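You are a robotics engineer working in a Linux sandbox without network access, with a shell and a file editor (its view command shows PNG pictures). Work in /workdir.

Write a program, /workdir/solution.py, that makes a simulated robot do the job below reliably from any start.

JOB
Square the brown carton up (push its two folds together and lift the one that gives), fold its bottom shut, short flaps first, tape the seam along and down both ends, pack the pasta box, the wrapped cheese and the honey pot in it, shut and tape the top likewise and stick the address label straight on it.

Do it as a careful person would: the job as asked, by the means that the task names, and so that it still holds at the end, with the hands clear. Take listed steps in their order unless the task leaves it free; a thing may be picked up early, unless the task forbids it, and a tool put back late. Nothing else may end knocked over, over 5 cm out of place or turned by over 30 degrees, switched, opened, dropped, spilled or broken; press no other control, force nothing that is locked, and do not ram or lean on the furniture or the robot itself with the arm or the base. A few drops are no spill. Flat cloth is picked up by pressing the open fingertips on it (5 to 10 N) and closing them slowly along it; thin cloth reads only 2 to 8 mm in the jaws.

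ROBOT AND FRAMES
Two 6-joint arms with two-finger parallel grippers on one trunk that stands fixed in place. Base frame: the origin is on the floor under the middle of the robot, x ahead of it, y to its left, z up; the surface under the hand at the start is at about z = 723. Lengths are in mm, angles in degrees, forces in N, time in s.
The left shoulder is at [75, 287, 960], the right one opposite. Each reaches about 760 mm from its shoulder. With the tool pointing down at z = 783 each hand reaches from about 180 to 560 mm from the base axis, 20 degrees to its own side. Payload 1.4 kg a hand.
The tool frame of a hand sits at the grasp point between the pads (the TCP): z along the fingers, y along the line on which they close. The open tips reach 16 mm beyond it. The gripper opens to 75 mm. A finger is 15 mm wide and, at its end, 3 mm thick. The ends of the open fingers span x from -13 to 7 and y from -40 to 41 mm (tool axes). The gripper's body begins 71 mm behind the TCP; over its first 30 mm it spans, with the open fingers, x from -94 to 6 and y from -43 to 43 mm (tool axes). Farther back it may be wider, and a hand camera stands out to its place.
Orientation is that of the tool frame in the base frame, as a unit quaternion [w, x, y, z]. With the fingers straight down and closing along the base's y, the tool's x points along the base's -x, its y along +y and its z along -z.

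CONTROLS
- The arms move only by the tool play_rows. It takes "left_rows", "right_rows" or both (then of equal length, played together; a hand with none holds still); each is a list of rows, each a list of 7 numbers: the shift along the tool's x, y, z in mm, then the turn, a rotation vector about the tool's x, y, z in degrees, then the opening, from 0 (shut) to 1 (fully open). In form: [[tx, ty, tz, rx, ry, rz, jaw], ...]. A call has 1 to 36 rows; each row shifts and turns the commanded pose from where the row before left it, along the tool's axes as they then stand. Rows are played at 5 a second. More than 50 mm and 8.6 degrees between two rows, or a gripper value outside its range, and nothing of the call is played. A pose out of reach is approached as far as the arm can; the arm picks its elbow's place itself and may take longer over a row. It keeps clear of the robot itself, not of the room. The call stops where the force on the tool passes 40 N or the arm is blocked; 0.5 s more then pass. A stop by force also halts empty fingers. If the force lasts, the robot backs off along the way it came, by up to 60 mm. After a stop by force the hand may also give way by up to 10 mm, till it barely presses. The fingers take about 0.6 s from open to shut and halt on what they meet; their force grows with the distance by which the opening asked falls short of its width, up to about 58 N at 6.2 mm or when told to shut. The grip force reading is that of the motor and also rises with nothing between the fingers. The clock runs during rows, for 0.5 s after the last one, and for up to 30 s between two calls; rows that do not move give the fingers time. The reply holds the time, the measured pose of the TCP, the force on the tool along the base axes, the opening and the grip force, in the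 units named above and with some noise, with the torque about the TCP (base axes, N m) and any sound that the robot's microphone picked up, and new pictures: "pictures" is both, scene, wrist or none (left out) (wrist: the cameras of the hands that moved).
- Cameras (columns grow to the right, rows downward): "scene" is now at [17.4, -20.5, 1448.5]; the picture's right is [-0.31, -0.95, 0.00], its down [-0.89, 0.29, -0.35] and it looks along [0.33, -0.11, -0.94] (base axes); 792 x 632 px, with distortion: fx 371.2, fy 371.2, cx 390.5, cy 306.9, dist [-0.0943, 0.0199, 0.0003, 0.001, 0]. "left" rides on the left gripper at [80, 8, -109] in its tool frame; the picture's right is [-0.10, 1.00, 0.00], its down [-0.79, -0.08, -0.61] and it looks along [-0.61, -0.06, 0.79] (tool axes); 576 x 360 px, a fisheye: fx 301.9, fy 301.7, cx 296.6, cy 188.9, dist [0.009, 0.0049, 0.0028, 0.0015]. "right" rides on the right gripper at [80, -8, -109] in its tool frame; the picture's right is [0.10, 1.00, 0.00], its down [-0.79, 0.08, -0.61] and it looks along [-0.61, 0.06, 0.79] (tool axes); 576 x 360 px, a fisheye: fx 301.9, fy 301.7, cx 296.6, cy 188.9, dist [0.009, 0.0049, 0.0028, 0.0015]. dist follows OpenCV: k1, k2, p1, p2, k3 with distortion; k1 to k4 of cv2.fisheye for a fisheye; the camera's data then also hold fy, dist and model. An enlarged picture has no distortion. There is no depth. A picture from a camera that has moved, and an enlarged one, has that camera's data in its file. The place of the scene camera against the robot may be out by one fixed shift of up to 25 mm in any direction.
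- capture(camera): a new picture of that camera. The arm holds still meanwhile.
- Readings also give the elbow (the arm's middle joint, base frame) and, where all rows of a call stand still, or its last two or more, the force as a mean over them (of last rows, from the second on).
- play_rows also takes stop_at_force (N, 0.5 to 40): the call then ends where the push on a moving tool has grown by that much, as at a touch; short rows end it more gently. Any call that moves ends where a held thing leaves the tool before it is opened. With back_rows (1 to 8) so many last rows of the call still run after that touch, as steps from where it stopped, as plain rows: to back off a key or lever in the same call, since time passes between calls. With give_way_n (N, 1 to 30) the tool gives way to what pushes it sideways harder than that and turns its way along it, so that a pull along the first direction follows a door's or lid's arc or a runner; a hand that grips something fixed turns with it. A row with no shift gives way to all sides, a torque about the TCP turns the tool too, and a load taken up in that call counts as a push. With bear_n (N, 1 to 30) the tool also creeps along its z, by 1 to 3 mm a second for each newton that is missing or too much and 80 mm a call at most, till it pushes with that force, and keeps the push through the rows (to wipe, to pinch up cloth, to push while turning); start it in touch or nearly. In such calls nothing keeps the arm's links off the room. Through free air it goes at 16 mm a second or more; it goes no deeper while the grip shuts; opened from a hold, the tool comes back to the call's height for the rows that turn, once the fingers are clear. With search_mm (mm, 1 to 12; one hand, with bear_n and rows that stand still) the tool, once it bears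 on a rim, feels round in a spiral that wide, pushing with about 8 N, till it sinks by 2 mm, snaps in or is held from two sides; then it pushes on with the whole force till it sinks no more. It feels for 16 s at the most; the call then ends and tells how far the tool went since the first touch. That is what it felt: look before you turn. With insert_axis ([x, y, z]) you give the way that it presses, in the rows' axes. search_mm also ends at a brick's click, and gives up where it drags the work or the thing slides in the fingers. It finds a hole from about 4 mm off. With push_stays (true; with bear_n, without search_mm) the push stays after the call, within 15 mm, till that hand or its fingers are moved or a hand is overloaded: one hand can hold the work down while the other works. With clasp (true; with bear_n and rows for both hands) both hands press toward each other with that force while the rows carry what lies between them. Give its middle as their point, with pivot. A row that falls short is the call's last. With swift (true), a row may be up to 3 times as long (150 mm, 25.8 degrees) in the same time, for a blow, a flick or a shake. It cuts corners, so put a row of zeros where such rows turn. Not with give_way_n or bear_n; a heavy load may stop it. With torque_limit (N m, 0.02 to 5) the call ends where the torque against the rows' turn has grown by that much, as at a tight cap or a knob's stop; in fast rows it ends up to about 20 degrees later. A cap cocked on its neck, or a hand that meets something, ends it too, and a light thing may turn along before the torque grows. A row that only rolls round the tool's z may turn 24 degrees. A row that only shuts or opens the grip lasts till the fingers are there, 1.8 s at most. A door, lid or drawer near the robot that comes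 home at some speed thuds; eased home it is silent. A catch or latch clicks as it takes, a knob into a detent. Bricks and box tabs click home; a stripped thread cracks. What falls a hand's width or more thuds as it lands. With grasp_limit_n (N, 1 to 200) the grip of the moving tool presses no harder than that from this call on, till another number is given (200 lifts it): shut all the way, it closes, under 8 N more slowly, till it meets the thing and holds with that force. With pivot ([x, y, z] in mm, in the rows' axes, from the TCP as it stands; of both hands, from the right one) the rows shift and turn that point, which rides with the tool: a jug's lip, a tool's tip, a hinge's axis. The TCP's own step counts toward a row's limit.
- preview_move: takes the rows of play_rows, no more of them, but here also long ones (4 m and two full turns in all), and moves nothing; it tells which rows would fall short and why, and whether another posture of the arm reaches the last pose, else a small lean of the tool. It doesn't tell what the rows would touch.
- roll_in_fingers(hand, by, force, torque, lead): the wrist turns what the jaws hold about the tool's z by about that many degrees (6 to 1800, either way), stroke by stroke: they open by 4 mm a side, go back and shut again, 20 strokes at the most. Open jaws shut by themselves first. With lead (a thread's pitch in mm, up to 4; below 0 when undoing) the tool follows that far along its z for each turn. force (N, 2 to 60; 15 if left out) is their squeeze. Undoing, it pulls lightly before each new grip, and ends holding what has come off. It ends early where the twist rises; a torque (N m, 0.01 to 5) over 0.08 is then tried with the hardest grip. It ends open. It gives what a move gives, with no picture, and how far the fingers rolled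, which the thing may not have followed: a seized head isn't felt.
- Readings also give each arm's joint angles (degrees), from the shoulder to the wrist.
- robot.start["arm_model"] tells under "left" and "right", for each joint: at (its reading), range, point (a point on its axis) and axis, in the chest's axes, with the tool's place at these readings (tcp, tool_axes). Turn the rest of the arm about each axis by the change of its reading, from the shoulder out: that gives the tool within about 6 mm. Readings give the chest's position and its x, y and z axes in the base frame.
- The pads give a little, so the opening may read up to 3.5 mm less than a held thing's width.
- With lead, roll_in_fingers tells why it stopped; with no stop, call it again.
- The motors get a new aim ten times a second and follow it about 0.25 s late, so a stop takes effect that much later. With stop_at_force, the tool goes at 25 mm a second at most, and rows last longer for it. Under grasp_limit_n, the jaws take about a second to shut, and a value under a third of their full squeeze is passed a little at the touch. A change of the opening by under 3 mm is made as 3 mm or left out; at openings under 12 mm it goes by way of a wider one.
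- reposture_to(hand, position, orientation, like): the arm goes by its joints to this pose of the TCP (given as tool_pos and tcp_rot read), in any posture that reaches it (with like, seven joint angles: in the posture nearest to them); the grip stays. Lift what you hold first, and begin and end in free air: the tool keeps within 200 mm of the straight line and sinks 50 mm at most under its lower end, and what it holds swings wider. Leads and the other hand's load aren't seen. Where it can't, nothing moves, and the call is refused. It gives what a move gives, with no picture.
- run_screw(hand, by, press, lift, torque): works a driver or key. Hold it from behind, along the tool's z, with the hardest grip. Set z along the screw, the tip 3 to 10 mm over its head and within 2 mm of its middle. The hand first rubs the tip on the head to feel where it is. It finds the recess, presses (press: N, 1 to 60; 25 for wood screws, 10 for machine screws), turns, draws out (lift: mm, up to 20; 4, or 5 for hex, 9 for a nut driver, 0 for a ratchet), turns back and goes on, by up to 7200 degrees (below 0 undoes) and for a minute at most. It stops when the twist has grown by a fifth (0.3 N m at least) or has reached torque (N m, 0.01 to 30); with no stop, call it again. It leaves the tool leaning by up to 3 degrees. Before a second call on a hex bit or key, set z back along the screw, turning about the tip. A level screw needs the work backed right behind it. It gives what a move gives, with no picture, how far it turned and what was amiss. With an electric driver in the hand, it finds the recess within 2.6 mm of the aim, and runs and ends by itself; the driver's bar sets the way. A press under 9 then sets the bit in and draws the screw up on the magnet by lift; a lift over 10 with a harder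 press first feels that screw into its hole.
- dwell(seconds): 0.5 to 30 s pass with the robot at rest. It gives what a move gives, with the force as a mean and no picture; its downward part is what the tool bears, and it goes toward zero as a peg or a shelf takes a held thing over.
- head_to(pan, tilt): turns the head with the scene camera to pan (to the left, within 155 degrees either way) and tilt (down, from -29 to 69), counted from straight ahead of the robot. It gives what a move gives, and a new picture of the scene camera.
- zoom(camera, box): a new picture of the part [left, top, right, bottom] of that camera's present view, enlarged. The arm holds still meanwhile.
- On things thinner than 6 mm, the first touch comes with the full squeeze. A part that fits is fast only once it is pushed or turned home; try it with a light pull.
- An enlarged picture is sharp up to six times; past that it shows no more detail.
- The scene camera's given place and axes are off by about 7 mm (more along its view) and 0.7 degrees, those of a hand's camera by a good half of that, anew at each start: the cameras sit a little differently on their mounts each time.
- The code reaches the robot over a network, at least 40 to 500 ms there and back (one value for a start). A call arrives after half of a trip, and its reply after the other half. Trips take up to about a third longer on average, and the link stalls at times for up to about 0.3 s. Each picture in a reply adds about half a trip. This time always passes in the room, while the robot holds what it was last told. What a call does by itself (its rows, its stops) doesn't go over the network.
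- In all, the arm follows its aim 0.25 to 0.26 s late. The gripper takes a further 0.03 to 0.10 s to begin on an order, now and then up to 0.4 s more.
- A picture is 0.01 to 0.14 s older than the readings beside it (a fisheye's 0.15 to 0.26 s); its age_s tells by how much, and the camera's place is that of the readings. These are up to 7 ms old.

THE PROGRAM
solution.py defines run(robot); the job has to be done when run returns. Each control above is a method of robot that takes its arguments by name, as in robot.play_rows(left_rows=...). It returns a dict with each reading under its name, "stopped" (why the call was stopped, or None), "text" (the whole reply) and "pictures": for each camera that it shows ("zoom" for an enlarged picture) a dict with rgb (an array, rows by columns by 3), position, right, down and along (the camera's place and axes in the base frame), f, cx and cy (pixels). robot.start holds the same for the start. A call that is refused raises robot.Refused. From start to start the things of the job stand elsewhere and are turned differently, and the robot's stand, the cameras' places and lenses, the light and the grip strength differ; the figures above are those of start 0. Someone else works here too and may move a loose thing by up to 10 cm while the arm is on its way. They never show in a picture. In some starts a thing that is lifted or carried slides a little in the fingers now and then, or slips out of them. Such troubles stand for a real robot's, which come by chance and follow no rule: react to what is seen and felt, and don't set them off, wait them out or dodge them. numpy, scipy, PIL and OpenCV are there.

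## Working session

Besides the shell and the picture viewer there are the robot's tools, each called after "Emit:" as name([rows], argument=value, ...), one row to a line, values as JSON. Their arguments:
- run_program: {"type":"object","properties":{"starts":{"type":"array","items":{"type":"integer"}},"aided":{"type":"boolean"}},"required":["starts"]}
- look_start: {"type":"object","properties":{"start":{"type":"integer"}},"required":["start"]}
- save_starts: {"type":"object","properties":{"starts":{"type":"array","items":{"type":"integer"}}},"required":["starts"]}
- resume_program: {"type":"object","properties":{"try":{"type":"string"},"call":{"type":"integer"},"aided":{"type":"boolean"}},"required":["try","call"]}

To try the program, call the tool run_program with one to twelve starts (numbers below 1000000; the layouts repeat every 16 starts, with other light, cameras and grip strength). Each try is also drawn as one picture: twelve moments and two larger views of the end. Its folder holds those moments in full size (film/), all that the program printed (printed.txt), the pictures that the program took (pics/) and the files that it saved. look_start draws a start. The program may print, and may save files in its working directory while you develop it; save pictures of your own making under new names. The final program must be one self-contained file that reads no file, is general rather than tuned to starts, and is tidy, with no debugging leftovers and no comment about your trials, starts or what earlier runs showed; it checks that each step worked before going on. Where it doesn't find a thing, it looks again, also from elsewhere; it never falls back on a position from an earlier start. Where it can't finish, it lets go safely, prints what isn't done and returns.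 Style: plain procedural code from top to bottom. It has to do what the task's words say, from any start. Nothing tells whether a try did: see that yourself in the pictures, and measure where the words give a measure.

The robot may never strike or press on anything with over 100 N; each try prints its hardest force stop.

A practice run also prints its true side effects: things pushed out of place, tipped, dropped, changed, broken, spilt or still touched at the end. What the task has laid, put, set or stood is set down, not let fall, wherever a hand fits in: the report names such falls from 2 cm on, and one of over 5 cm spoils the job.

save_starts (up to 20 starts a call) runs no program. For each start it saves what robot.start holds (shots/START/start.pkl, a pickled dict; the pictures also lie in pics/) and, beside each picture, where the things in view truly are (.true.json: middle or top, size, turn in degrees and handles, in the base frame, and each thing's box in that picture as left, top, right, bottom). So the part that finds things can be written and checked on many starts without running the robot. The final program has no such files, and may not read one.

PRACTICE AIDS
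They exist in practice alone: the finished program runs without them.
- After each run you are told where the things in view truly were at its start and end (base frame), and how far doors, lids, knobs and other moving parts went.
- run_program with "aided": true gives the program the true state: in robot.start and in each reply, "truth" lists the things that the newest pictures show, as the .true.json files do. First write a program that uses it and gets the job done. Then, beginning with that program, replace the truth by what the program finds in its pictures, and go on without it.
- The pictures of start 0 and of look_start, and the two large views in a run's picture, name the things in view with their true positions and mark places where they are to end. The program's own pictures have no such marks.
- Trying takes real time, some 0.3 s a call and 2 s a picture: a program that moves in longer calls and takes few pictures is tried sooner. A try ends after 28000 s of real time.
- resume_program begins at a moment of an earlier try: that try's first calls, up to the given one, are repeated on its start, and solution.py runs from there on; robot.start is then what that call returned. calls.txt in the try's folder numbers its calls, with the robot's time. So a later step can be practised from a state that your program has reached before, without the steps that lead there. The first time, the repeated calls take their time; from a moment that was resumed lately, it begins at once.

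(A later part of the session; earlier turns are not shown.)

```bash
cd /workdir && cat src/g_square.py src/h_turn.py src/i_flaps.py
```

```text
# ---------------------------------------------------------------- squaring the carton up

ANCHOR, HOOK = vec(7, 3, 16), vec(7, -JAW_SPAN / 2, 16)
# A stance is a hand's pitch, roll and spin.
STANCES = {"left": [vec(pitch, roll, spin) for spin in (0, -25, 25) for roll in (25, 15) for pitch in (10, 0, 20, 30, -10)],
           "right": [vec(pitch, 15, 0) for pitch in (10, 0, 20, 30)]}
CARRYING = {"yaw": -10, "left": vec(15, 22, 0), "right": vec(15, 15, 0)}


def hold_at(base, yaw, **more):
    """How the lying carton is held: the middle of the wall that it lies on, its heading, the hands' stances,
    and how far the right finger is above its usual height and down the wall from the fold."""
    return {**CARRYING, "base": base, "yaw": yaw, "up": 0, "deep": 0, **more}


def lying_tube(hold, angle):
    """The carton on its side, opened by an angle."""
    axes = turn(Z * hold["yaw"]) @ np.column_stack([Y, Z, X])
    return carton_at(hold["base"] - axes[:, 0] * WIDTH / 2 * cos(angle), axes, shear=angle - 90)


def anchor_way(hold, squeeze=0, out=0, up=0):
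    """The shut left fingers at the carton's left fold, planted on the mat unless they are up."""
    left = turn(Z * hold["yaw"]) @ Y
    push = -squeeze * left if up else -0.8 * squeeze * left - (5 + 0.3 * squeeze) * Z
    return way(hold["base"] + left * (126 + out) + Z * up, pointing("left", *hold["left"], hold["yaw"]), 0, ANCHOR, push)


def hook_way(hold, angle, squeeze=0, out=0, up=0):
    """The open right fingers astride the right fold, squeezing it toward the left one."""
    left = turn(Z * hold["yaw"]) @ Y
    tip = hold["base"] - 122 * left + 3.4 * Z + (160 - hold["deep"]) * (Z * sin(angle) - left * cos(angle))
    return way(tip - left * out + Z * (up + hold["up"]), pointing("right", *hold["right"], hold["yaw"]), JAW_SPAN, HOOK,
               squeeze * unit(hold["base"] + 122 * left - tip))


def flat_hold(flat, offset, **stances):
    return hold_at(flat["place"] + flat["axes"] @ vec(offset, 80, 0), flat["yaw"], **stances)


def raised(hold, angle):
    """The right hand pitches ahead as it goes up."""
    return {**hold, "right": hold["right"] + X * angle / 10}


def fold_stance(hand, flat, offset):
    """The best stance for a hand at its fold of the flat carton, and how well that suits it."""
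    def ways(hold):
        if hand == "left":
            return [anchor_way(hold, 20, out=4), anchor_way(hold, up=45)]
        return [hook_way(hold, 2, 20, out=8, up=-4), hook_way(hold, 27), hook_way(raised(hold, 80), 80)]
    return choose(STANCES[hand], lambda stance: ease(hand, ways(flat_hold(flat, offset, **{hand: stance})), surroundings()))


def shove_flat(flat, hand):
    """Pushes the flat carton by a flap's edge, away from what stands too close on a hand's side."""
    offset, _ = choose((-70, 70, -90, 90, -115, 115), lambda offset: fold_stance(hand, flat, offset)[1])
    hold = flat_hold(flat, offset, **{hand: fold_stance(hand, flat, offset)[0]})
    start = anchor_way(hold, out=3, up=3) if hand == "left" else hook_way(hold, 2, out=5, up=-5)
    inward = -SIDE[hand] * Y
    travel(hand, shifted(start, 60 * Z))
    move({hand: [shifted(start, 8 * Z)]}, mm=12)
    settle(hand)
    move({hand: [start, shifted(start, 50 * inward), shifted(start, 44 * inward + 10 * Z), shifted(start, 44 * inward + 90 * Z)]}, mm=9)
    park(hand)


def reach_folds():
    """Brings the fingers over the two folds of the flat carton."""
    for _ in range(6):
        flat = WORLD["flat"] = look_at_flat(WORLD["flat"])
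        offset, _ = choose((-10, -25, 10, -40, 25, 40), lambda offset: min(fold_stance(hand, flat, offset)[1] for hand in SIDE), 6)
        plans = {hand: fold_stance(hand, flat, offset) for hand in SIDE}
        tight = min(SIDE, key=lambda hand: plans[hand][1])
        #D print('  folds', offset, {h: (p[0], round(p[1])) for h, p in plans.items()})
        if plans[tight][1] < 3:
            park()
            shove_flat(flat, tight)
            continue
        hold = flat_hold(flat, offset, left=plans["left"][0], right=plans["right"][0])
        travel("left", anchor_way(hold, out=3, up=45), rest=0)
        travel("right", hook_way(hold, 2, out=8, up=40))
        if norm(look_at_flat(flat)["place"] - flat["place"]) < 5:
            return hold
    raise Trouble("the fingers find no room at the carton's folds")


def squeeze_folds(hold, angle, newtons, mm=8):
    """Pushes the folds together with the right one lifted to an angle; gives the span between the fingers."""
    move({"left": [anchor_way(hold, newtons)], "right": [hook_way(hold, angle, newtons)]}, mm=mm, rest=0.4)
    #D tell('sq', hold['up'], angle, newtons, off('left'), off('right'), norm(where("left", ANCHOR) - where("right", HOOK)), force('right'))
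    return norm(where("left", ANCHOR) - where("right", HOOK))


def crack_open(hold, heights):
    """Pushes the folds together and lifts the right one; tells whether the carton opens.

    It opens best when pushed at its upper layer, so the right finger starts high and goes lower while it slips over.
    """
    move({"left": [anchor_way(hold, out=3, up=7)]}, mm=10, rest=0.6)
    settle("left")
    for hold["up"] in heights:
        try:
            move({"left": [anchor_way(hold, out=2)] * 2, "right": [hook_way(hold, 2, out=8, up=up) for up in (10, 0)]}, mm=12, rest=0.6)
            settle("right", within=0.8)
            span = squeeze_folds(hold, 2, 7, 5)
            if span > 389 and span - squeeze_folds(hold, 2, 29) < 22:
                squeeze_folds(hold, 10, 29, 5)
                if 4 < span - squeeze_folds(hold, 27, 12) < 28:
                    return True
                squeeze_folds(hold, 8, 5)
        except Trouble:
            break
    move({"left": [anchor_way(hold, out=3, up=up) for up in (3, 45)], "right": [hook_way(hold, 2, out=8, up=up) for up in (15, 50)]}, mm=12)
    return False


def tube_station():
    """Where the carton has room to be leant over and stood up."""
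    def room(hold):
        points = carton_edges(lying_tube(hold, 140), [(side, end) for side in range(4) for end in (-1, 1)])[0]
        return gap_to_solids(np.column_stack([points, np.zeros(len(points))]), surroundings())
    return choose([hold_at(vec(x, y, MAT_Z), CARRYING["yaw"]) for y in range(0, -101, -20) for x in (465, 450)], room, 12)[0]


def carry_tube(hold):
    """Slides the carton, squeezed between the hands, to its station; gives the hold as the fingers find it there."""
    station = {**tube_station(), "up": hold["up"], "deep": hold["deep"]}
    steps = [{key: hold[key] + (station[key] - hold[key]) * t for key in hold} for t in np.linspace(0, 1, 5)]
    move({"left": [anchor_way(step, 9, up=10) for step in steps], "right": [hook_way(step, 80, 9) for step in steps]}, mm=9, deg=3, rest=0.6)
    anchor, hook = where("left", ANCHOR), where("right", HOOK)
    yaw = heading(anchor - hook) - 90
    #D tell('carried', station['base'], off('left'), off('right'), force('right'), yaw, norm((anchor - hook)[:2]))
    return {**station, "yaw": yaw, "base": vec(*anchor[:2], MAT_Z) - turn(Z * yaw) @ Y * 124}


def lean_tube(hold, angle):
    """Leans the carton's walls past upright for a while, so that they spring back to square."""
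    left = turn(Z * hold["yaw"]) @ Y

    def pressed(now):
        return {**hook_way(hold, now), "push": 12 * (left * cos(now) - Z * sin(now)) + 5 * (left * sin(now) + Z * cos(now))}

    move({"left": [anchor_way(hold, out=12, up=14)], "right": [pressed(82)]}, mm=8)
    move({"left": [aim("left", -110 * aim("left")["axes"][:, 2])]})
    WORLD["carton"] = lying_tube(hold, 85)
    park("left")
    #D tell('alone', off('right'), force('right'))
    move({"right": [pressed(now) for now in np.linspace(82, angle, 7)]}, mm=10)
    wait(14)
    #D tell('leant', angle, off('right'), force('right'))
    move({"right": [hook_way(hold, now, up=5) for now in np.linspace(angle, 85, 7)]}, mm=12)
    move({"right": [aim("right", 60 * Z)]})
    return look_at_carton(lying_tube(hold, 90), shear=8, flaps=3)


def take_tube(tube):
    """Takes the open carton between the hands again."""
    hold, angle = hold_at(vec(*wall(tube, RIGHT)[0][:2], MAT_Z), yaw_of(tube), deep=15), 90 + tube["shear"]
    travel("left", anchor_way(hold, out=14, up=45), rest=0)
    travel("right", hook_way(hold, angle, out=14, up=50))
    move({"left": [anchor_way(hold, out=14, up=10), anchor_way(hold, 9, up=10)],
          "right": [hook_way(hold, angle, out=14, up=3), hook_way(hold, min(angle, 80), 9)]}, mm=9)
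    return hold


def square_up():
    for highest in (0, -0.8, 3):
        hold = reach_folds()
        if crack_open(hold, highest - 1.5 * np.arange(6)):
            break
    else:
        raise Trouble("the carton does not open")
    steps = [(angle, np.interp(angle, (27, 80), (12, 9))) for angle in range(32, 81, 8)]
    move({"left": [anchor_way(hold, newtons) for _, newtons in steps],
          "right": [hook_way(raised(hold, angle), angle, newtons) for angle, newtons in steps]}, mm=10, rest=0.4)
    #D tell('open', off('left'), off('right'), force('right'))
    angle = 132
    tube = lean_tube(carry_tube(raised(hold, 80)), angle)
    for _ in range(3):
        if tube["shear"] > -4:
            return
        angle = min(angle - 1.2 * tube["shear"], 152)
        tube = lean_tube(carry_tube(take_tube(tube)), angle)
    if tube["shear"] < -8:
        raise Trouble("the carton does not stay square")
# ---------------------------------------------------------------- turning the carton

PINCH = vec(3, 0, 16)
SHUT = (92, 92, 90, 90)


def flap_grip(hand, carton, flap, offset, slant):
    """A pinch on a flap, in the carton's own frame. The fingers come slanting from the hand's side."""
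    middle, own, half = boards(carton)[flap]
    out, along, _ = own.T
    inward = along * np.sign(-SIDE[hand] * along[1])
    axes = frame(inward * sin(slant) - out * cos(slant), np.cross(out, inward))
    place = middle + out * (half[0] - 28) + inward * offset
    return carton["axes"].T @ (place - carton["middle"]), carton["axes"].T @ axes


def gripping(carton, grip, up=0, jaw=0):
    return way(carton["middle"] + carton["axes"] @ grip[0] + Z * up, carton["axes"] @ grip[1], jaw, PINCH)


def moved(carton, place, axes):
    """The carton at another place, turned by the given axes."""
    return carton_at(place, axes @ carton["axes"], carton["upper"], carton["lower"], carton["shear"])


def drawn_back(point, distance, up=0, **changes):
    return shifted(point, Z * up - point["axes"][:, 2] * distance, **changes)


def camera_room(hand, carton, point):
    """How far the hand's camera stays from the carton."""
    camera = carried(hand_balls(hand, 0)[:3], point["place"] - point["axes"] @ point["at"], point["axes"])
    return gap_to_solids(camera, boards(carton).values())


def tumble_ways(carton, flap, place, yaw, hand, offset, slant, dip):
    """Way points for standing a lying carton on its far end: to reach its flap, to pinch it, to carry it and to leave it."""
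    grip, middle = flap_grip(hand, carton, flap, offset, slant), carton["middle"]
    old_yaw = heading(boards(carton)[flap][1][:, 0]) + 180
    ahead, across = turn(Z * old_yaw)[:, :2].T
    edge = vec(*middle[:2], MAT_Z) + ahead * max(ahead @ (m - middle) + np.abs(ahead @ a) @ half for m, a, half in boards(carton).values())

    def tilted(angle):
        return moved(carton, edge + turn(across * angle) @ (middle - edge), turn(across * angle))

    dipped = gripping(tilted(dip), grip)["axes"]
    pinch = [{**gripping(tilted(dip * part), grip, jaw=jaw), "axes": dipped} for part, jaw in ((0, 50), (0.5, 20), (0.7, 0))]
    poses = [moved(carton, tilted(dip)["middle"] + (place - tilted(dip)["middle"]) * min(1, 1.3 * t),
                   turn(Z * wrapped(yaw - old_yaw) * t) @ turn(across * (dip + (90 - dip) * t))) for t in np.linspace(0, 1, 6)]
    carry, end = [gripping(pose, grip, 30) for pose in poses], gripping(poses[-1], grip)
    leave = [{**end, "jaw": 30}, drawn_back(end, 25, 40, jaw=30), drawn_back(end, 60, 45, jaw=30)]
    return [drawn_back(pinch[0], 75), pinch[0]], pinch[1:], carry + [end], leave


def tumble(carton, flap, place, yaw):
    """Takes a lying carton by the flap at its upper near edge and stands it on its far end; tells whether it held."""
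    def worth(choice):
        reach, pinch, carry, leave = tumble_ways(carton, flap, place, yaw, *choice)
        held = gripping(carton, flap_grip(choice[0], carton, flap, *choice[1:3]))
        return min(ease(choice[0], reach + pinch + carry + leave, surroundings()), camera_room(choice[0], carton, held))

    edge = boards(carton)[flap][2][1] - 117
    choice, value = choose([(hand, offset - edge, slant, dip) for dip in (15, 25, 35) for slant in (60, 70, 50)
                            for offset in (-10, -35, -60) for hand in SIDE], worth, 8)
    #D print('  tumble', choice, round(value))
    if value < 0:
        raise Trouble("the carton's flap is out of reach")
    hand = choice[0]
    reach, pinch, carry, leave = tumble_ways(carton, flap, place, yaw, *choice)
    travel(hand, reach[0])
    if has_moved(carton):
        return False
    settle(hand, within=2)
    move({hand: reach[1:]}, mm=12)
    move({hand: pinch}, mm=6, deg=3, grasp_limit_n=30, rest=0.6)
    held = read_gap(hand) > 0.8
    #D tell('pinch', read_gap(hand), off(hand))
    if held:
        move({hand: carry[:-1]}, mm=15, deg=4, rest=0.6)
        settle(hand, within=3)
        #D tell('carried', read_gap(hand), off(hand))
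        move({hand: carry[-1:]}, mm=5, rest=0.4)
        move({hand: leave[:1]}, rest=0.6)
        move({hand: leave[1:]}, mm=15)
    else:
        move({hand: reach[::-1]}, mm=12)
    return held


def stand_up():
    """Stands the carton up, bottom uppermost, with a short flap toward each hand."""
    place = vec(np.clip(WORLD["mat"][0] - 50, 420, 440), np.clip(0, WORLD["mat"][1] - 80, WORLD["mat"][1] + 80), 0)
    for _ in range(3):
        tube = WORLD["carton"]
        if tumble(tube, (LEFT, -1), place, 0):
            look_at_carton(carton_at(place, turn(Z * 90), shear=-tube["shear"]), shear=4)
            return
        tube = look_at_carton()
        if norm((tube["middle"] - tube_station()["base"])[:2]) > 35:
            lean_tube(carry_tube(take_tube(tube)), 100)
    raise Trouble("the carton's flap is not caught")


def true_up():
    """Twists the standing carton square by its short flaps."""
    def holding(hand, shear, up, jaw):
        middle, own, half = boards(carton)[FAR if hand == "left" else NEAR, 1]
        return way(middle + own[:, 0] * (half[0] - 28) + Z * up, pointing(hand, 14, yaw=yaw_of(carton) - 90 - shear), jaw, PINCH)

    def move_both(*steps, **options):
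        move({hand: [holding(hand, *step) for step in steps] for hand in SIDE}, **options)

    beyond = 0
    for _ in range(4):
        carton = WORLD["carton"]
        shear = carton["shear"]
        if abs(shear) < 2.5:
            return
        beyond -= 0.5 * shear
        for hand in SIDE:
            travel(hand, holding(hand, shear, 55, 40), rest=0)
        if not has_moved(carton):
            settle(*SIDE, within=2)
            move_both((shear, 0, 40), mm=12, rest=0.4)
            move_both((shear, 0, 0), grasp_limit_n=30, rest=0.8)
            move_both((shear, 7, 0), (beyond, 7, 0), mm=4, deg=2, rest=3)
            #D tell('twist', beyond, read_gap('left'), read_gap('right'), off('left'), off('right'))
            move_both((0, 7, 0), (0, 0, 0), mm=4, deg=2, rest=0.4)
            move_both((0, 0, 30), rest=0.6)
            move_both((0, 55, 30), mm=14)
        look_at_carton({**carton, "shear": shear / 2}, shear=4)


def swing_round(place, yaw):
    """Lifts the standing carton by a long flap and sets it down at a place, with its seam at a heading."""
    carton = WORLD["carton"]
    poses = [moved(carton, carton["middle"] + (place - carton["middle"]) * t, turn(Z * 1.04 * (yaw - yaw_of(carton)) * t)) for t in np.linspace(0, 1, 6)]

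    def ways(offset, slant):
        grip = flap_grip("right", carton, (RIGHT, 1), offset, slant)
        first, last = gripping(carton, grip, jaw=40), gripping(poses[-1], grip, jaw=30)
        return [drawn_back(first, 50, 35), first], [gripping(pose, grip, 20) for pose in poses], [last, drawn_back(last, 50, 45)]

    choice, value = choose([(offset, slant) for slant in (60, 50, 40) for offset in (-10, -35)], lambda c: ease("right", sum(ways(*c), [])))
    #D print('  swing', choice, round(value))
    reach, carry, leave = ways(*choice)
    travel("right", reach[0])
    if not has_moved(carton):
        settle("right", within=2)
        move({"right": reach[1:]}, mm=14)
        move({"right": [aim("right", jaw=0)]}, grasp_limit_n=30, rest=0.6)
        #D tell('pinch', read_gap('right'), off('right'))
        if read_gap("right") > 0.8:
            move({"right": carry}, mm=15, deg=4, rest=0.6)
            settle("right", within=2)
            move({"right": [{**leave[0], "jaw": 0}]}, mm=5, rest=0.4)
            WORLD["carton"] = poses[-1]
        move({"right": [aim("right", jaw=30)]}, rest=0.6)
        move({"right": [drawn_back(aim("right"), 50, 45)]}, mm=15)
    look_at_carton()


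def bring_to(place, yaw):
    """Moves the standing carton till it is at a place, with its seam at a heading."""
    for leeway in (1, 1, 1.5, 2.5):
        carton = WORLD["carton"]
        if norm((carton["middle"] - place)[:2]) < 12 * leeway and abs(yaw_of(carton) - yaw) < 3.5 * leeway:
            return
        swing_round(place, yaw)
    raise Trouble("the carton does not get to its place")


def taping_spot():
    """The place and heading at which the carton is shut: there the arm can hold the tape gun nearly upright at its far end."""
    x, y, _ = WORLD["mat"]
    place = vec(np.clip(x - 88, 406, 422), np.clip(y + 45, -25, 30), 0)
    return place, 13.5 + place[1] / 12
# ---------------------------------------------------------------- folding flaps

def flap_way(carton, side, angle, radius, axes, newtons=0, along=0, sense=1):
    """The shut fingers on an upper flap that stands at an angle, at a radius from its crease.

    With a sense of 1 they push it shut, from outside; with -1 they push it open.
    """
    _, inward, direction, _ = wall(carton, side)
    out, face = Z * cos(angle) + inward * sin(angle), sense * (inward * cos(angle) - Z * sin(angle))
    corner = TIP + vec(8, 3, 0) * np.tanh(4 * face @ axes)
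    return way(hinge(carton, side) + direction * along + out * radius - face * BOARD / 2, axes, 0, corner, face * newtons)


def note_flap(side, angle):
    upper = WORLD["carton"]["upper"].copy()
    upper[side] = angle
    WORLD["carton"] = {**WORLD["carton"], "upper": upper}


def reach_flaps(sides, finger):
    """Brings each hand behind its flap; tells whether the carton is still there. finger(hand, side, angle) gives the way points."""
    starts = {hand: finger(hand, side, min(WORLD["carton"]["upper"][side] - 22, 20)) for hand, side in sides.items()}
    for hand, start in starts.items():
        travel(hand, shifted(start, 45 * Z + 20 * SIDE[hand] * Y, axes=turn(-12 * SIDE[hand] * X) @ start["axes"]), rest=0)
    if has_moved(WORLD["carton"]):
        return False
    move({hand: [start] for hand, start in starts.items()}, rest=0.6)
    settle(*sides, within=2.5)
    return True


def fold_flaps(sides, finger, last):
    """Folds flaps stage by stage, and no farther if one sticks; gives the angle that they have come to."""
    angles = np.arange(last, min(WORLD["carton"]["upper"][side] for side in sides.values()) - 20, -8)[::-1]
    for stage in np.array_split(angles, len(angles) // 4 + 1):
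        move({hand: [finger(hand, side, angle) for angle in stage] for hand, side in sides.items()}, mm=12, rest=0.2)
        #D print('    fold', stage[-1], *[off(hand) for hand in sides])
        if max(norm(lag(hand)) for hand in sides) > 22:
            break
    for side in sides.values():
        note_flap(side, stage[-1])
    #D tell('fold', sides, last)
    return stage[-1]


def leave_flaps(sides, finger):
    back = {hand: [shifted(finger(hand, side, angle), push=0 * Z) for angle in np.linspace(WORLD["carton"]["upper"][side], 40, 7)]
            for hand, side in sides.items()}
    move({hand: points + [shifted(points[-1], 45 * Z + 25 * SIDE[hand] * Y)] for hand, points in back.items()}, mm=15)


def crease(sides, finger, last, seconds):
    """Folds flaps, one for each hand, and holds them till their creases have set."""
    if reach_flaps(sides, finger):
        if fold_flaps(sides, finger, last) == last:
            wait(seconds)
        leave_flaps(sides, finger)


def fold_short_flaps():
    """Folds the short flaps far in, so that they spring back no farther than level."""
    def finger(hand, side, angle):
        axes = pointing(hand, 12, np.interp(angle, (10, 80, 115, 155), (5, 30, 30, 15)), -90, yaw_of(WORLD["carton"]) - 90)
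        radius = np.interp(angle, (-20, 25, 60, 120, 150), (62, 56, 60, 58, 54))
        return flap_way(WORLD["carton"], side, angle, radius, axes, np.interp(angle, (-10, 40), (0, 4)))

    for _ in range(3):
        crease({"left": FAR, "right": NEAR}, finger, 160, 22)
        carton = look_at_carton({**WORLD["carton"], "upper": vec(90, 90, 0, 0)}, flaps=(35, 35, 5, 5))
        if carton["upper"][:2].min() > 82:
            return
    raise Trouble("the short flaps do not stay down")


def long_finger(hand, side, angle):
    axes = pointing(hand, 16 - 6 * SIDE[hand], np.interp(angle, (10, 75), (35, 45)), -20, yaw_of(WORLD["carton"]))
    return flap_way(WORLD["carton"], side, angle, np.interp(angle, (-20, 60), (66, 62)), axes, np.interp(angle, (0, 60), (0, 4)))


def fold_long_flaps():
    for _ in range(3):
        crease({"left": LEFT, "right": RIGHT}, long_finger, 90, 18)
        carton = look_at_carton({**WORLD["carton"], "upper": vec(92, 92, 52, 52)}, flaps=(3, 3, 22, 22))
        if carton["upper"][2:].min() > 42:
            return
    raise Trouble("the long flaps do not fold")


def fold_bottom():
    true_up()
    fold_short_flaps()
    bring_to(*taping_spot())
    fold_long_flaps()
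```

```bash
cd /workdir && cat src/j_tape.py src/k_flip.py src/l_pack.py src/m_top.py
```

```text
# ---------------------------------------------------------------- taping

GUN_BALLS = np.array([(x, 0, 29, 19) for x in (-48, -16, 16, 48)] + [(80, -5, 29, 25), (200, -18, 29, 32), (226, -26, 29, 28)]
                     + [(*ROLL + 30 * vec(cos(a), sin(a), 0), 31) for a in range(0, 360, 60)], float)
WALL_REACH, PLATE_SLANT = LENGTH / 2 + BOARD / 2 + ROLLER_RADIUS, 8
HUB = np.array([(ROLL[0], y, 57) for y in (4, 8, 12, 16)])


def hold_gun(place, axes):
    """Notes the pose that the tape gun has in the right hand."""
    ARM["right"]["load"] = {"weight": 4.5, "middle": place + axes @ vec(95, 12, 29), "balls": carried(GUN_BALLS, place, axes), "pose": (place, axes)}


def hub_tilt():
    """The gun's tilt about the line of the jaws, from where the hand's camera sees the roll's red hub between the fingers."""
    picture, (place, axes), (origin, own) = hand_picture("right"), pose_of("right"), WORLD["grasp"]["pose"]
    tilts = np.arange(-10, 20, 0.25)
    points = np.array([place + (origin + HUB @ own.T) @ (axes @ turn(Y * tilt)).T for tilt in tilts])
    red = mean_seen(pixel_values(picture, (picture["light"] @ vec(1, -2, 1))[None], 0, points), 0)
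    red = np.convolve(red - np.median(red), np.hanning(15) / 7, "same")
    #D save('inhand', picture, points[red.argmax()]); print('  inhand', tilts[red.argmax()] + 0.01, '%.2f' % red.max(), read_gap('right'), true_grasp())
    return tilts[red.argmax()] if red.max() > 0.12 else None


def check_gun():
    """Allows for what the gun has turned in the fingers."""
    if read_gap("right") < 12:
        raise Slip("the tape gun has slipped out of the fingers")
    grasp, tilt = WORLD["grasp"], hub_tilt()
    if None not in (tilt, grasp["tilt"]):
        hold_gun(*(turn(Y * (tilt - grasp["tilt"])) @ part for part in grasp["pose"]))


def over_gun(point, up):
    """A way point above the gun's place; close to the robot it lies a little ahead, too."""
    return shifted(point, up * Z + X * np.clip(340 - WORLD["gun's place"]["place"][0], 0, 25))


def handle_way(gun):
    return way(gun["place"] + gun["axes"] @ vec(40, 0, 26), pointing("right", 30, yaw=gun["yaw"]), 55, TCP)


def take_gun():
    for _ in range(4):
        gun = find_thing("tape gun")
        travel("right", shifted(handle_way(gun), 65 * Z), rest=1.2)
        gun = confirmed("right", "tape gun")
        if not gun:
            continue
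        grasp = handle_way(gun)
        move({"right": [shifted(grasp, 40 * Z), grasp]}, mm=12, rest=0.6)
        settle("right", within=1.5)
        move({"right": [aim("right", jaw=0)]}, grasp_limit_n=200, rest=0.8)
        if abs(read_gap("right") - 22) < 5:
            place, axes = pose_of("right")
            hold_gun(axes.T @ (gun["place"] - place), axes.T @ gun["axes"])
            WORLD["gun's place"] = WORLD["things"].pop("tape gun")
            WORLD["grasp"] = {"pose": ARM["right"]["load"]["pose"]}
            WORLD["grasp"]["tilt"] = hub_tilt()
            move({"right": [aim("right", 10 * Z), over_gun(aim("right"), 130)]}, mm=10, rest=1.2)
            return check_gun()
        move({"right": [aim("right", jaw=60)]}, rest=0.6)
        move({"right": [aim("right", 90 * Z)]})
    raise Trouble("the tape gun is not caught")


def put_gun_back():
    gun, (origin, own) = WORLD["gun's place"], ARM["right"]["load"]["pose"]
    lying = way(gun["place"], gun["axes"] @ own.T, 0, origin)
    travel("right", over_gun(lying, 110))
    move({"right": [shifted(lying, 16 * Z)]}, mm=12, rest=0.6)
    settle("right", within=2)
    move({"right": [lying]}, mm=4)
    ARM["right"]["load"], WORLD["things"]["tape gun"] = None, gun
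    move({"right": [aim("right")]}, rest=0.4)
    #D print('  gun down', off('right'), force('right'))
    move({"right": [aim("right", jaw=55)]}, rest=0.6)
    move({"right": [aim("right", 50 * Z), over_gun(aim("right"), 110)]}, mm=15)


def on_top(carton, along, aside=0, up=0):
    return carton["middle"] + carton["axes"] @ vec(along, aside, HEIGHT / 2 + BOARD / 2 + up)


def roller_way(carton, along, up, lean, ahead=0, down=0):
    """The gun with its roller in the plane of the seam, leaning from upright, and pressing ahead and down."""
    seam, across, _ = carton["axes"].T
    gun = np.column_stack([seam * sin(lean) - Z * cos(lean), seam * cos(lean) + Z * sin(lean), -across])
    origin, own = ARM["right"]["load"]["pose"]
    return way(on_top(carton, along, WORLD["steer"], up), gun @ own.T, 0, origin + own @ ROLLER, seam * ahead - Z * down)


def least_lean(carton, along, up, ahead=0, down=0):
    """How nearly upright the arm can hold the gun there."""
    return choose(range(18, 49, 2), lambda lean: ease("right", [roller_way(carton, along, up, lean, ahead, down)]), 1)[0]


def roller_at(carton):
    """Where the roller is: along the seam, beside it and above the top."""
    return (where("right", aim("right")["at"]) - on_top(carton, 0)) @ carton["axes"]


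def roll_to(carton, along, lean, **others):
    """Rolls the gun along the top, and steers against what it has strayed from the seam."""
    move({"right": [roller_way(carton, along, ROLLER_RADIUS, lean, 0, 8)], **others}, mm=5, deg=3)
    WORLD["steer"] = np.clip(WORLD["steer"] - 0.6 * roller_at(carton)[1], -20, 20)
    #D roller('roll', along, lean)


def heard(sound):
    return sum(sound in one for one in LINK["heard"])


def hold_flaps(carton):
    """Presses both long flaps down with the open left fingers, near the carton's near end."""
    def ways(along, pitch):
        return [way(on_top(carton, along, 0, up), pointing("left", pitch, roll, 0, yaw_of(carton)), jaw, vec(7, 0, 16), -newtons * Z)
                for up, roll, jaw, newtons in ((75, 16, JAW_SPAN, 0), (22, 3, JAW_SPAN, 6), (6, 0, 44, 8), (0, 0, 44, 18))]

    path = ways(*choose([(along, pitch) for along in (-95, -80, -65) for pitch in (30, 22, 38)], lambda c: ease("left", ways(*c)), 4)[0])
    travel("left", path[0])
    settle("left", within=2)
    move({"left": path[1:]}, mm=7, rest=0.4)
    #D tell('hold', off('left'), force('left'), read_gap('left'))


def start_tape(carton):
    """Presses the tape's end low on the far wall, with the gun as upright as the arm reaches, and rolls up to the edge."""
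    def upright(out, up, newtons=0):
        return roller_way(carton, WALL_REACH + out, up, least_lean(carton, WALL_REACH + out, up, -newtons), -newtons)

    WORLD["steer"], hold = 0, aim("left")
    travel("right", roller_way(carton, 70, 75, 40), rest=0)
    move({"right": [upright(14, 30)]}, mm=14, deg=4, rest=0.6)
    for newtons, WORLD["steer"] in ((11, 0), (14, 0), (13, 8), (13, -8)):
        check_gun()
        before = heard("rip")
        deepest = min(42, ROLLER_RADIUS / np.tan(np.radians(least_lean(carton, WALL_REACH, -30, -newtons) - PLATE_SLANT)))
        move({"right": [upright(14, 0), upright(12, -deepest)]}, mm=8, deg=3, rest=0.6)
        settle("right", within=2)
        braced = {**hold, "push": hold["push"] + 0.7 * newtons * carton["axes"][:, 0]}
        for up, part in zip(np.linspace(-deepest, -4, 5), (1, 1, 1, 0.85, 0.7)):
            move({"left": [braced], "right": [upright(0, up, part * newtons)]}, mm=4, deg=3, rest=0.2)
            #D roller('wall', newtons, up, least_lean(carton, WALL_REACH, up, -newtons))
            if roller_at(carton)[2] > -8:
                break
        if heard("rip") > before:
            return
        move({"left": [hold] * 2, "right": [upright(10, -4), upright(14, 30)]}, mm=6)
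    raise Trouble("the tape does not take on the carton's end")


def climb_edge(carton):
    """Rolls up over the far edge, and bears down only when the roller is over it."""
    lean, hold = least_lean(carton, WALL_REACH, 12), aim("left")
    for up in (14, 20, 26, 32):
        move({"right": [roller_way(carton, WALL_REACH - 4, up - 4, lean, -5), roller_way(carton, 108, up, lean)]}, mm=4, deg=3, rest=0.4)
        #D roller('edge', up)
        if roller_at(carton)[0] < 118:
            return move({"left": [{**hold, "push": hold["push"] * Z}], "right": [roller_way(carton, 100, ROLLER_RADIUS, lean, 0, 8)]}, mm=4)
    raise Trouble("the roller does not get over the carton's edge")


def push_under_roller(carton):
    """The left fingertips push the carton ahead under the roller, to where the gun can get down its near end."""
    seam, across, _ = carton["axes"].T
    depth = min(75, on_top(carton, 0)[2] - MAT_Z - 55)
    start = way(on_top(carton, -LENGTH / 2 - BOARD / 2, 0, -depth), pointing("left", 30, 0, -90, yaw_of(carton)), 0)
    move({"left": [aim("left", 16 * Z, push=0 * Z), aim("left", 22 * Z - 45 * seam, push=0 * Z)]}, mm=12)
    travel("left", shifted(start, -16 * seam))
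    roll_to(carton, 30, least_lean(carton, 30, ROLLER_RADIUS, 0, 8))
    settle("left", within=2)
    move({"left": [start, shifted(start, push=5 * seam)]}, mm=6)
    shift = seam * (515 - carton["middle"][0]) / seam[0]
    ahead = moved(carton, carton["middle"] + shift, np.eye(3))
    roll_to(ahead, 0, least_lean(ahead, 0, ROLLER_RADIUS, 0, 8), left=[aim("left", shift, push=8 * seam - Z)])
    WORLD["carton"] = moved(carton, ahead["middle"] + seam * (seam @ lag("left")), np.eye(3))
    #D print('  pushed', off('left'), force('left'))
    move({"left": [aim("left", -20 * seam, push=0 * Z), aim("left", 60 * Z + 130 * across - 40 * seam, push=0 * Z)]}, mm=15)
    park("left")
    return track_carton(WORLD["carton"])


def hold_top(carton):
    """Holds the carton down with the left fingers, beside the tape."""
    def pressing(pitch, spin):
        return way(on_top(carton, 20, 45), pointing("left", pitch, 35, spin, yaw_of(carton)), 0, TIP, -newtons * Z)

    room, newtons = room_for("left", 0), 12 if carton["lower"][0] else 19
    hold = pressing(*choose([(pitch, spin) for pitch in (25, 15, 35) for spin in (-45, -70)],
                            lambda c: room(joints_at("left", shifted(pressing(*c), 40 * Z))), 30)[0])
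    travel("left", shifted(hold, 40 * Z, push=0 * Z))
    settle("left", within=2)
    move({"left": [shifted(hold, 3 * Z, push=0 * Z), hold]}, mm=6)
    #D print('  hold top', off('left'), force('left'))


def roll_on(carton, along, goal, step):
    """Rolls on, step by step, till the roller has truly come to the goal; gives where it was sent for that."""
    while roller_at(carton)[0] > goal and along > goal - 30:
        along -= step
        roll_to(carton, along, 55)
    return along


def end_tape(carton, along):
    """Rolls off the near edge and down the wall, and tilts the gun till it cuts."""
    for along in np.arange(roll_on(carton, along, -105, 6) - 7, -165, -5):
        move({"right": [roller_way(carton, along, ROLLER_RADIUS, 55, 0, 4)]}, mm=3, rest=0.2)
        #D roller('corner', along)
        if roller_at(carton)[2] < -6:
            break
    move({"right": [roller_way(carton, -WALL_REACH - 4, -18, 57)]}, mm=4)
    cuts = heard("snap")
    for up in (-20, -32, -44, -54):
        move({"right": [roller_way(carton, -WALL_REACH, up, 57, 12)]}, mm=4, rest=0.2)
        #D roller('wall', up)
    for lean in (44, 38, 32, 26):
        move({"right": [roller_way(carton, -WALL_REACH, -56, lean, 10)]}, mm=4, deg=2, rest=0.4)
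        #D roller('cut', lean)
        if heard("snap") > cuts:
            break
    move({"right": [roller_way(carton, -WALL_REACH - 16, up, 42) for up in (-50, 0)]}, mm=10, deg=4)
    move({"right": [roller_way(carton, -WALL_REACH - 10, 45, 40)]}, mm=15)
    move({"left": [aim("left", 45 * Z, push=0 * Z)]}, mm=12)


def lay_strip():
    """Lays one strip from low on the far end over the seam to low on the near end."""
    carton = WORLD["carton"]
    start_tape(carton)
    climb_edge(carton)
    for along in (78, 55):
        roll_to(carton, along, least_lean(carton, along, ROLLER_RADIUS, 0, 8))
    carton = push_under_roller(carton)
    for along, lean in ((-25, 44), (-60, 52)):
        roll_to(carton, along, lean)
    along = roll_on(carton, -60, -85, 14)
    hold_top(carton)
    check_gun()
    end_tape(track_carton(carton), along)
    return True


def tape_seam():
    take_gun()
    hold_flaps(look_at_carton(flaps=(2, 2, 8, 8)))
    track_carton({**WORLD["carton"], "upper": vec(*SHUT)})
    whole = lay_strip()
    park("left")
    put_gun_back()
    look_at_carton(flaps=0)
    return whole


def tape_bottom():
    if not tape_seam():
        raise Trouble("the tape has not taken")


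def tape_top():
    tape_bottom()
# ---------------------------------------------------------------- turning the carton over

def fork_ways(grip, yaw, pitch, squeeze=0, out=0):
    """Both open hands on the carton's long walls, each with the tip of its outer finger; grip lies between these tips."""
    ways = {}
    for hand, s in SIDE.items():
        outward, axes = s * turn(Z * yaw) @ Y, turn(Z * yaw) @ turn(-Y * pitch) @ pointing(hand, 0, 30)
        ways[hand] = way(grip + outward * ((WIDTH + BOARD) / 2 + out), axes, JAW_SPAN, vec(0, s * JAW_SPAN / 2, 16), -squeeze * outward)
    return ways


def move_forks(*steps, **options):
    move({hand: [fork_ways(*step)[hand] for step in steps] for hand in SIDE}, **options)


def stand_on_end(carton):
    """Lifts the carton by its near end, so that it swings down between the fingertips, and sets it on its far end."""
    yaw, seam = yaw_of(carton), carton["axes"][:, 0]
    grip = carton["middle"] - 95 * seam
    end = moved(carton, vec(510, np.clip(grip[1], -20, 40)), turn(Y * 90) @ turn(-Z * yaw))
    down = end["middle"] + 95 * Z
    for hand, point in fork_ways(grip - 30 * seam + 95 * Z, yaw, 45, 0, 45).items():
        travel(hand, point, rest=0)
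    if has_moved(carton):
        return end
    move_forks((grip - 15 * seam + 30 * Z, yaw, 58, 0, 26), (grip, yaw, 62, 0, 22), (grip, yaw, 62, 0, 8), mm=14, rest=0.6)
    settle(*SIDE, within=2)
    move_forks((grip, yaw, 62, 12), mm=6, rest=0.4)
    #D tell('fork', off('left'), off('right'))
    arc = [down + vec(reach - 131, 0, np.sqrt(255 ** 2 - reach ** 2) - 219) for reach in (15, 50, 80, 105, 131)]
    move_forks((arc[0] + 18 * Z, yaw, 45, 12), (arc[0] + 18 * Z, 0, 12, 12), mm=10, deg=3, rest=0.6)
    #D tell('air', off('left'), off('right'))
    move_forks(*[(place, 0, 15, 12) for place in arc], mm=7, rest=0.4)
    #D tell('down', off('left'), off('right'))
    move_forks((down, 0, 15), (down, 0, 15, 0, 20), mm=6)
    move_forks((down + vec(-15, 0, 55), 0, 23, 0, 25), (down + vec(-80, 0, 75), 0, 25, 0, 110))
    return end


def turn_over():
    """Turns the carton from its open flaps onto its taped bottom, by way of its far end."""
    place, yaw = taping_spot()
    for _ in range(5):
        carton = WORLD["carton"]
        if carton["axes"][2, 2] > 0.7:
            look_at_carton(stand_on_end(carton), flaps=1, or_else=[carton])
        elif tumble(carton, (NEAR, -1), place, yaw):
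            if look_at_carton(carton_at(place, turn(Z * yaw), lower=SHUT), or_else=[carton])["lower"][0]:
                return bring_to(place, yaw)
        else:
            look_at_carton(flaps=1)
    raise Trouble("the carton does not turn over")
# ---------------------------------------------------------------- packing

FLOOR = 10 - HEIGHT / 2 - BOARD / 2
# For each of the goods: its hand, its size, its weight, how hard and how far below its top it is gripped,
# the hand's pitches, its place in the carton (along and across), and the roll that keeps the hand off the wall there.
GOODS = {"pasta box": {"hand": "left", "size": vec(110, 52, 60), "weight": 2.0, "grip": 14, "depth": 8, "pitches": (12, 18, 6, 0), "slot": (24, -34), "roll": 12},
         "wrapped cheese": {"hand": "left", "size": vec(100, 50, 40), "weight": 1.5, "grip": 6, "depth": 7, "pitches": (10, 5, 0, -5), "slot": (3, 20), "roll": 0},
         "honey pot": {"hand": "right", "size": vec(52, 52, 63), "weight": 1.5, "grip": 15, "depth": 16, "pitches": (46, 40), "slot": (86, 22), "roll": 0}}


def spread_flaps():
    """Bends the long flaps outward, out of the hands' way."""
    def finger(hand, side, angle):
        axes = pointing(hand, 15, np.interp(angle, (-60, 0), (14, 8)), 0, yaw_of(carton))
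        return flap_way(carton, side, angle, 62, axes, np.interp(angle, (-30, 0), (4, 0)), sense=-1)

    sides = {"left": LEFT, "right": RIGHT}
    for _ in range(3):
        carton = WORLD["carton"]
        for hand, side in sides.items():
            travel(hand, shifted(finger(hand, side, 17), 50 * Z), rest=0)
        if not has_moved(carton):
            settle(*SIDE, within=3)
            move({hand: [finger(hand, side, angle) for angle in (17, 0, -15, -30, -45, -58)] for hand, side in sides.items()}, mm=12)
            #D tell('spread', off('left'), off('right'))
            wait(10)
            move({hand: [shifted(finger(hand, side, angle), up * Z, push=0 * Z) for angle, up in ((-40, 0), (-10, 5), (-10, 60))] for hand, side in sides.items()}, mm=15)
        if look_at_carton({**carton, "upper": vec(0, 0, -30, -30)}, flaps=(4, 4, 15, 15))["upper"][2:].max() < -20:
            return
    raise Trouble("the long flaps do not stay apart")


def grasp_way(name, thing, yaw, pitch, roll):
    goods = GOODS[name]
    return way(thing["place"] + Z * (goods["size"][2] - goods["depth"]), pointing(goods["hand"], pitch, roll, 0, yaw), JAW_SPAN, TCP)


def best_grasp(name, thing):
    """The heading, pitch and roll that give the hand most room at a thing."""
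    hand, (length, width, _) = GOODS[name]["hand"], GOODS[name]["size"]
    yaws = thing["yaw"] + vec(-180, 0, 180) if length > width else np.arange(-105, 46, 15)
    solids = surroundings(but=name) + list(boards(WORLD["carton"]).values())
    choices = [(yaw, pitch, roll) for roll in (0, 8, -8, 16, -16, 24, -24) for pitch in GOODS[name]["pitches"] for yaw in sorted(yaws, key=abs)]
    return choose(choices, lambda c: ease(hand, [drawn_back(grasp_way(name, thing, *c), *back) for back in ((0, 0), (65, 15))], solids) - abs(c[2]) / 8, 5)


def pick_up(name):
    """Takes one of the goods from the table; tells whether it is in the hand."""
    goods, thing = GOODS[name], find_thing(name)
    hand, (length, width, height) = goods["hand"], goods["size"]
    (yaw, pitch, roll), worth = best_grasp(name, thing)
    #D print('  grasp', name, yaw, pitch, roll, worth)
    travel(hand, drawn_back(grasp_way(name, thing, yaw, pitch, roll), 65, 15), rest=1.2)
    thing = confirmed(hand, name)
    if not thing:
        return False
    grasp = grasp_way(name, thing, yaw, pitch, roll)
    move({hand: [drawn_back(grasp, 25, 12)]}, mm=12, rest=0.4)
    settle(hand, within=1.5)
    move({hand: [grasp]}, mm=8, rest=0.4)
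    settle(hand, within=2)
    move({hand: [aim(hand, jaw=0)]}, grasp_limit_n=goods["grip"], rest=1.2)
    #D tell('grip', read_gap(hand), off(hand), LINK['reading'][hand + '_finger_force'])
    if abs(read_gap(hand) - width + 1) > 5:
        move({hand: [aim(hand, jaw=JAW_SPAN)]}, rest=0.8)
        move({hand: [aim(hand, 80 * Z)]}, mm=12)
        return False
    own = pointing(hand, pitch).T
    foot = own @ (turn(-Z * yaw) @ (thing["place"] - where(hand, TCP)) * (1, 0, 1))
    balls = np.array([(x, 0, z, 27) for x in np.linspace(-1, 1, 4) * (length / 2 - 22) for z in (22, height - 22)])
    ARM[hand]["load"] = {"weight": goods["weight"], "middle": foot + own @ Z * height / 2, "balls": carried(balls, foot, own),
                         "pose": (foot, own), "up": Z @ own.T}
    del WORLD["things"][name]
    lifts = [[aim(hand, aside + up * Z) for up in (8, 45, 80)] for aside in (0 * X, -15 * X, 15 * X, -15 * Y, 15 * Y)]
    move({hand: [aim(hand, 8 * Z)] + choose(lifts, lambda lift: ease(hand, lift, surroundings()), 3)[0]}, mm=10, rest=0.4)
    return True


def slot_way(name, up=0, back=0):
    """The hand with one of the goods over its place on the carton's floor. The thing may tilt a little for the hand's sake."""
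    goods, carton = GOODS[name], WORLD["carton"]
    foot, own = ARM[goods["hand"]]["load"]["pose"]
    pitch, aloft = np.clip(goods["pitches"][0] - np.degrees(np.arcsin(own[2, 0])), -8, 8), np.interp(up, (70, 185), (0, 14))
    tilt = turn(-X * SIDE[goods["hand"]] * (goods["roll"] + aloft)) @ turn(-Y * (pitch + aloft / 2))
    place = vec(*goods["slot"], FLOOR) + vec(-back, 0, up + np.abs(tilt[2, :2]) @ goods["size"][:2] / 2)
    return way(carton["middle"] + carton["axes"] @ place, carton["axes"] @ tilt @ own.T, 0, foot)


def put_in(name):
    hand, back = GOODS[name]["hand"], max(GOODS[name]["slot"][0] - 60, 0)
    travel(hand, slot_way(name, 185, back))
    track_carton(WORLD["carton"])
    path = [slot_way(name, 185, back), slot_way(name, 100, back), slot_way(name, 70)]
    move({hand: path[1:]}, mm=14, rest=0.4)
    settle(hand, within=1.5)
    move({hand: [slot_way(name, 12)]}, mm=9, rest=0.4)
    settle(hand, within=2.5)
    move({hand: [slot_way(name, -1)]}, mm=4, rest=0.4)
    ARM[hand]["load"], jaw = None, GOODS[name]["size"][1] + 9
    move({hand: [aim(hand)]}, rest=0.2)
    #D tell('low', off(hand), force(hand), read_gap(hand), in_carton(name))
    move({hand: [aim(hand, jaw=jaw)]}, rest=0.8)
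    move({hand: [{**point, "jaw": jaw} for point in path[::-1]]}, mm=14)


def seen_inside(name):
    """One of the goods as it lies in the carton, or nothing if it isn't seen near its place there."""
    carton = look_at_carton(flaps=(4, 4, 6, 6))
    slot = carton["middle"] + carton["axes"] @ vec(*GOODS[name]["slot"], FLOOR)
    yaws = yaw_of(carton) + np.arange(-18, 19, 6) if len(ZONES[name][2]) > 1 else [0]
    thing = locate(scene_picture(slot + 50 * Z, 140), name, slot, 36, yaws, 4, slot[2], boards(carton).values())
    #D print('  inside', name, (thing['place'] - carton['middle']) @ carton['axes'], thing['yaw'] - yaw_of(carton), '%.2f %.2f' % (thing['share'], thing['colour']), thing['count'], in_carton(name)); shot('in', slot, 170)
    return thing if likeness(thing) > 0.5 else None


def push_to_wall(pasta):
    """Slides the pasta box against the right wall, which leaves room for the fingers beside it."""
    carton = WORLD["carton"]
    along, across, _ = (pasta["place"] - carton["middle"]) @ carton["axes"]

    def finger(across, up, newtons=0):
        place = carton["middle"] + carton["axes"] @ vec(np.clip(along, 12, 32), across, FLOOR + up)
        return way(place, pointing("left", 12, 14, 0, yaw_of(carton)), 0, vec(-1, -3, 16), -newtons * carton["axes"][:, 1])

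    travel("left", finger(across + 44, 190))
    move({"left": [finger(across + 44, 18)]}, mm=16, rest=0.4)
    move({"left": [finger(-27, 18, 2)]}, mm=6, rest=0.4)
    #D tell('pushed', off('left'), in_carton('pasta box'))
    move({"left": [finger(-8, 25), finger(0, 190)]}, mm=16)


def pack_one(name):
    for _ in range(4):
        if pick_up(name):
            put_in(name)
            thing = seen_inside(name)
            if thing:
                return thing
    raise Trouble(f"the {name} does not get into the carton")


def pack():
    spread_flaps()
    push_to_wall(pack_one("pasta box"))
    pack_one("wrapped cheese")
    pack_one("honey pot")
# ---------------------------------------------------------------- shutting the top

def fold_near_flap():
    """The near flap has room in front of the goods to be folded far in, so that it stays down."""
    def finger(hand, side, angle):
        radius = np.interp(angle, (-20, 25, 60, 120, 150), (64, 58, 60, 58, 54))
        axes = pointing(hand, np.interp(angle, (110, 155), (14, 8)), 8, 0, yaw_of(WORLD["carton"]))
        return flap_way(WORLD["carton"], side, angle, radius, axes, np.interp(angle, (-10, 40), (0, 4)))

    for _ in range(3):
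        before = WORLD["carton"]["upper"]
        crease({"right": NEAR}, finger, 158, 22)
        if look_at_carton({**WORLD["carton"], "upper": vec(before[FAR], 90, *before[2:])}, flaps=(5, 35, 6, 6))["upper"][NEAR] > 82:
            return
    raise Trouble("the near flap does not stay down")


def top_finger(hand, side, angle):
    if side != FAR:
        return long_finger(hand, side, angle)
    axes = pointing(hand, np.interp(angle, (-10, 90), (42, 18)), np.interp(angle, (20, 80), (22, 10)), 0, yaw_of(WORLD["carton"]))
    return flap_way(WORLD["carton"], side, angle, np.interp(angle, (-20, 40), (70, 58)), axes, np.interp(angle, (-10, 40), (0, 4)), -33)


def fold_top():
    """The goods keep the far flap from being folded far in, so one hand holds it down till a long flap lies on it."""
    fold_near_flap()
    for _ in range(3):
        if reach_flaps({"right": FAR, "left": LEFT}, top_finger):
            fold_flaps({"right": FAR}, top_finger, 96)
            wait(8)
            fold_flaps({"left": LEFT}, top_finger, 90)
            move({"right": [aim("right", 25 * Z, push=0 * Z), shifted(top_finger("right", FAR, 30), 60 * Z - 50 * X, push=0 * Z)]}, mm=15)
            if reach_flaps({"right": RIGHT}, top_finger):
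                fold_flaps({"right": RIGHT}, top_finger, 90)
                wait(18)
                leave_flaps({"right": RIGHT}, top_finger)
            leave_flaps({"left": LEFT}, top_finger)
        if look_at_carton({**WORLD["carton"], "upper": vec(88, 92, 52, 52)}, flaps=(8, 3, 22, 22))["upper"][2:].min() > 42:
            return
    raise Trouble("the top flaps do not fold")
```

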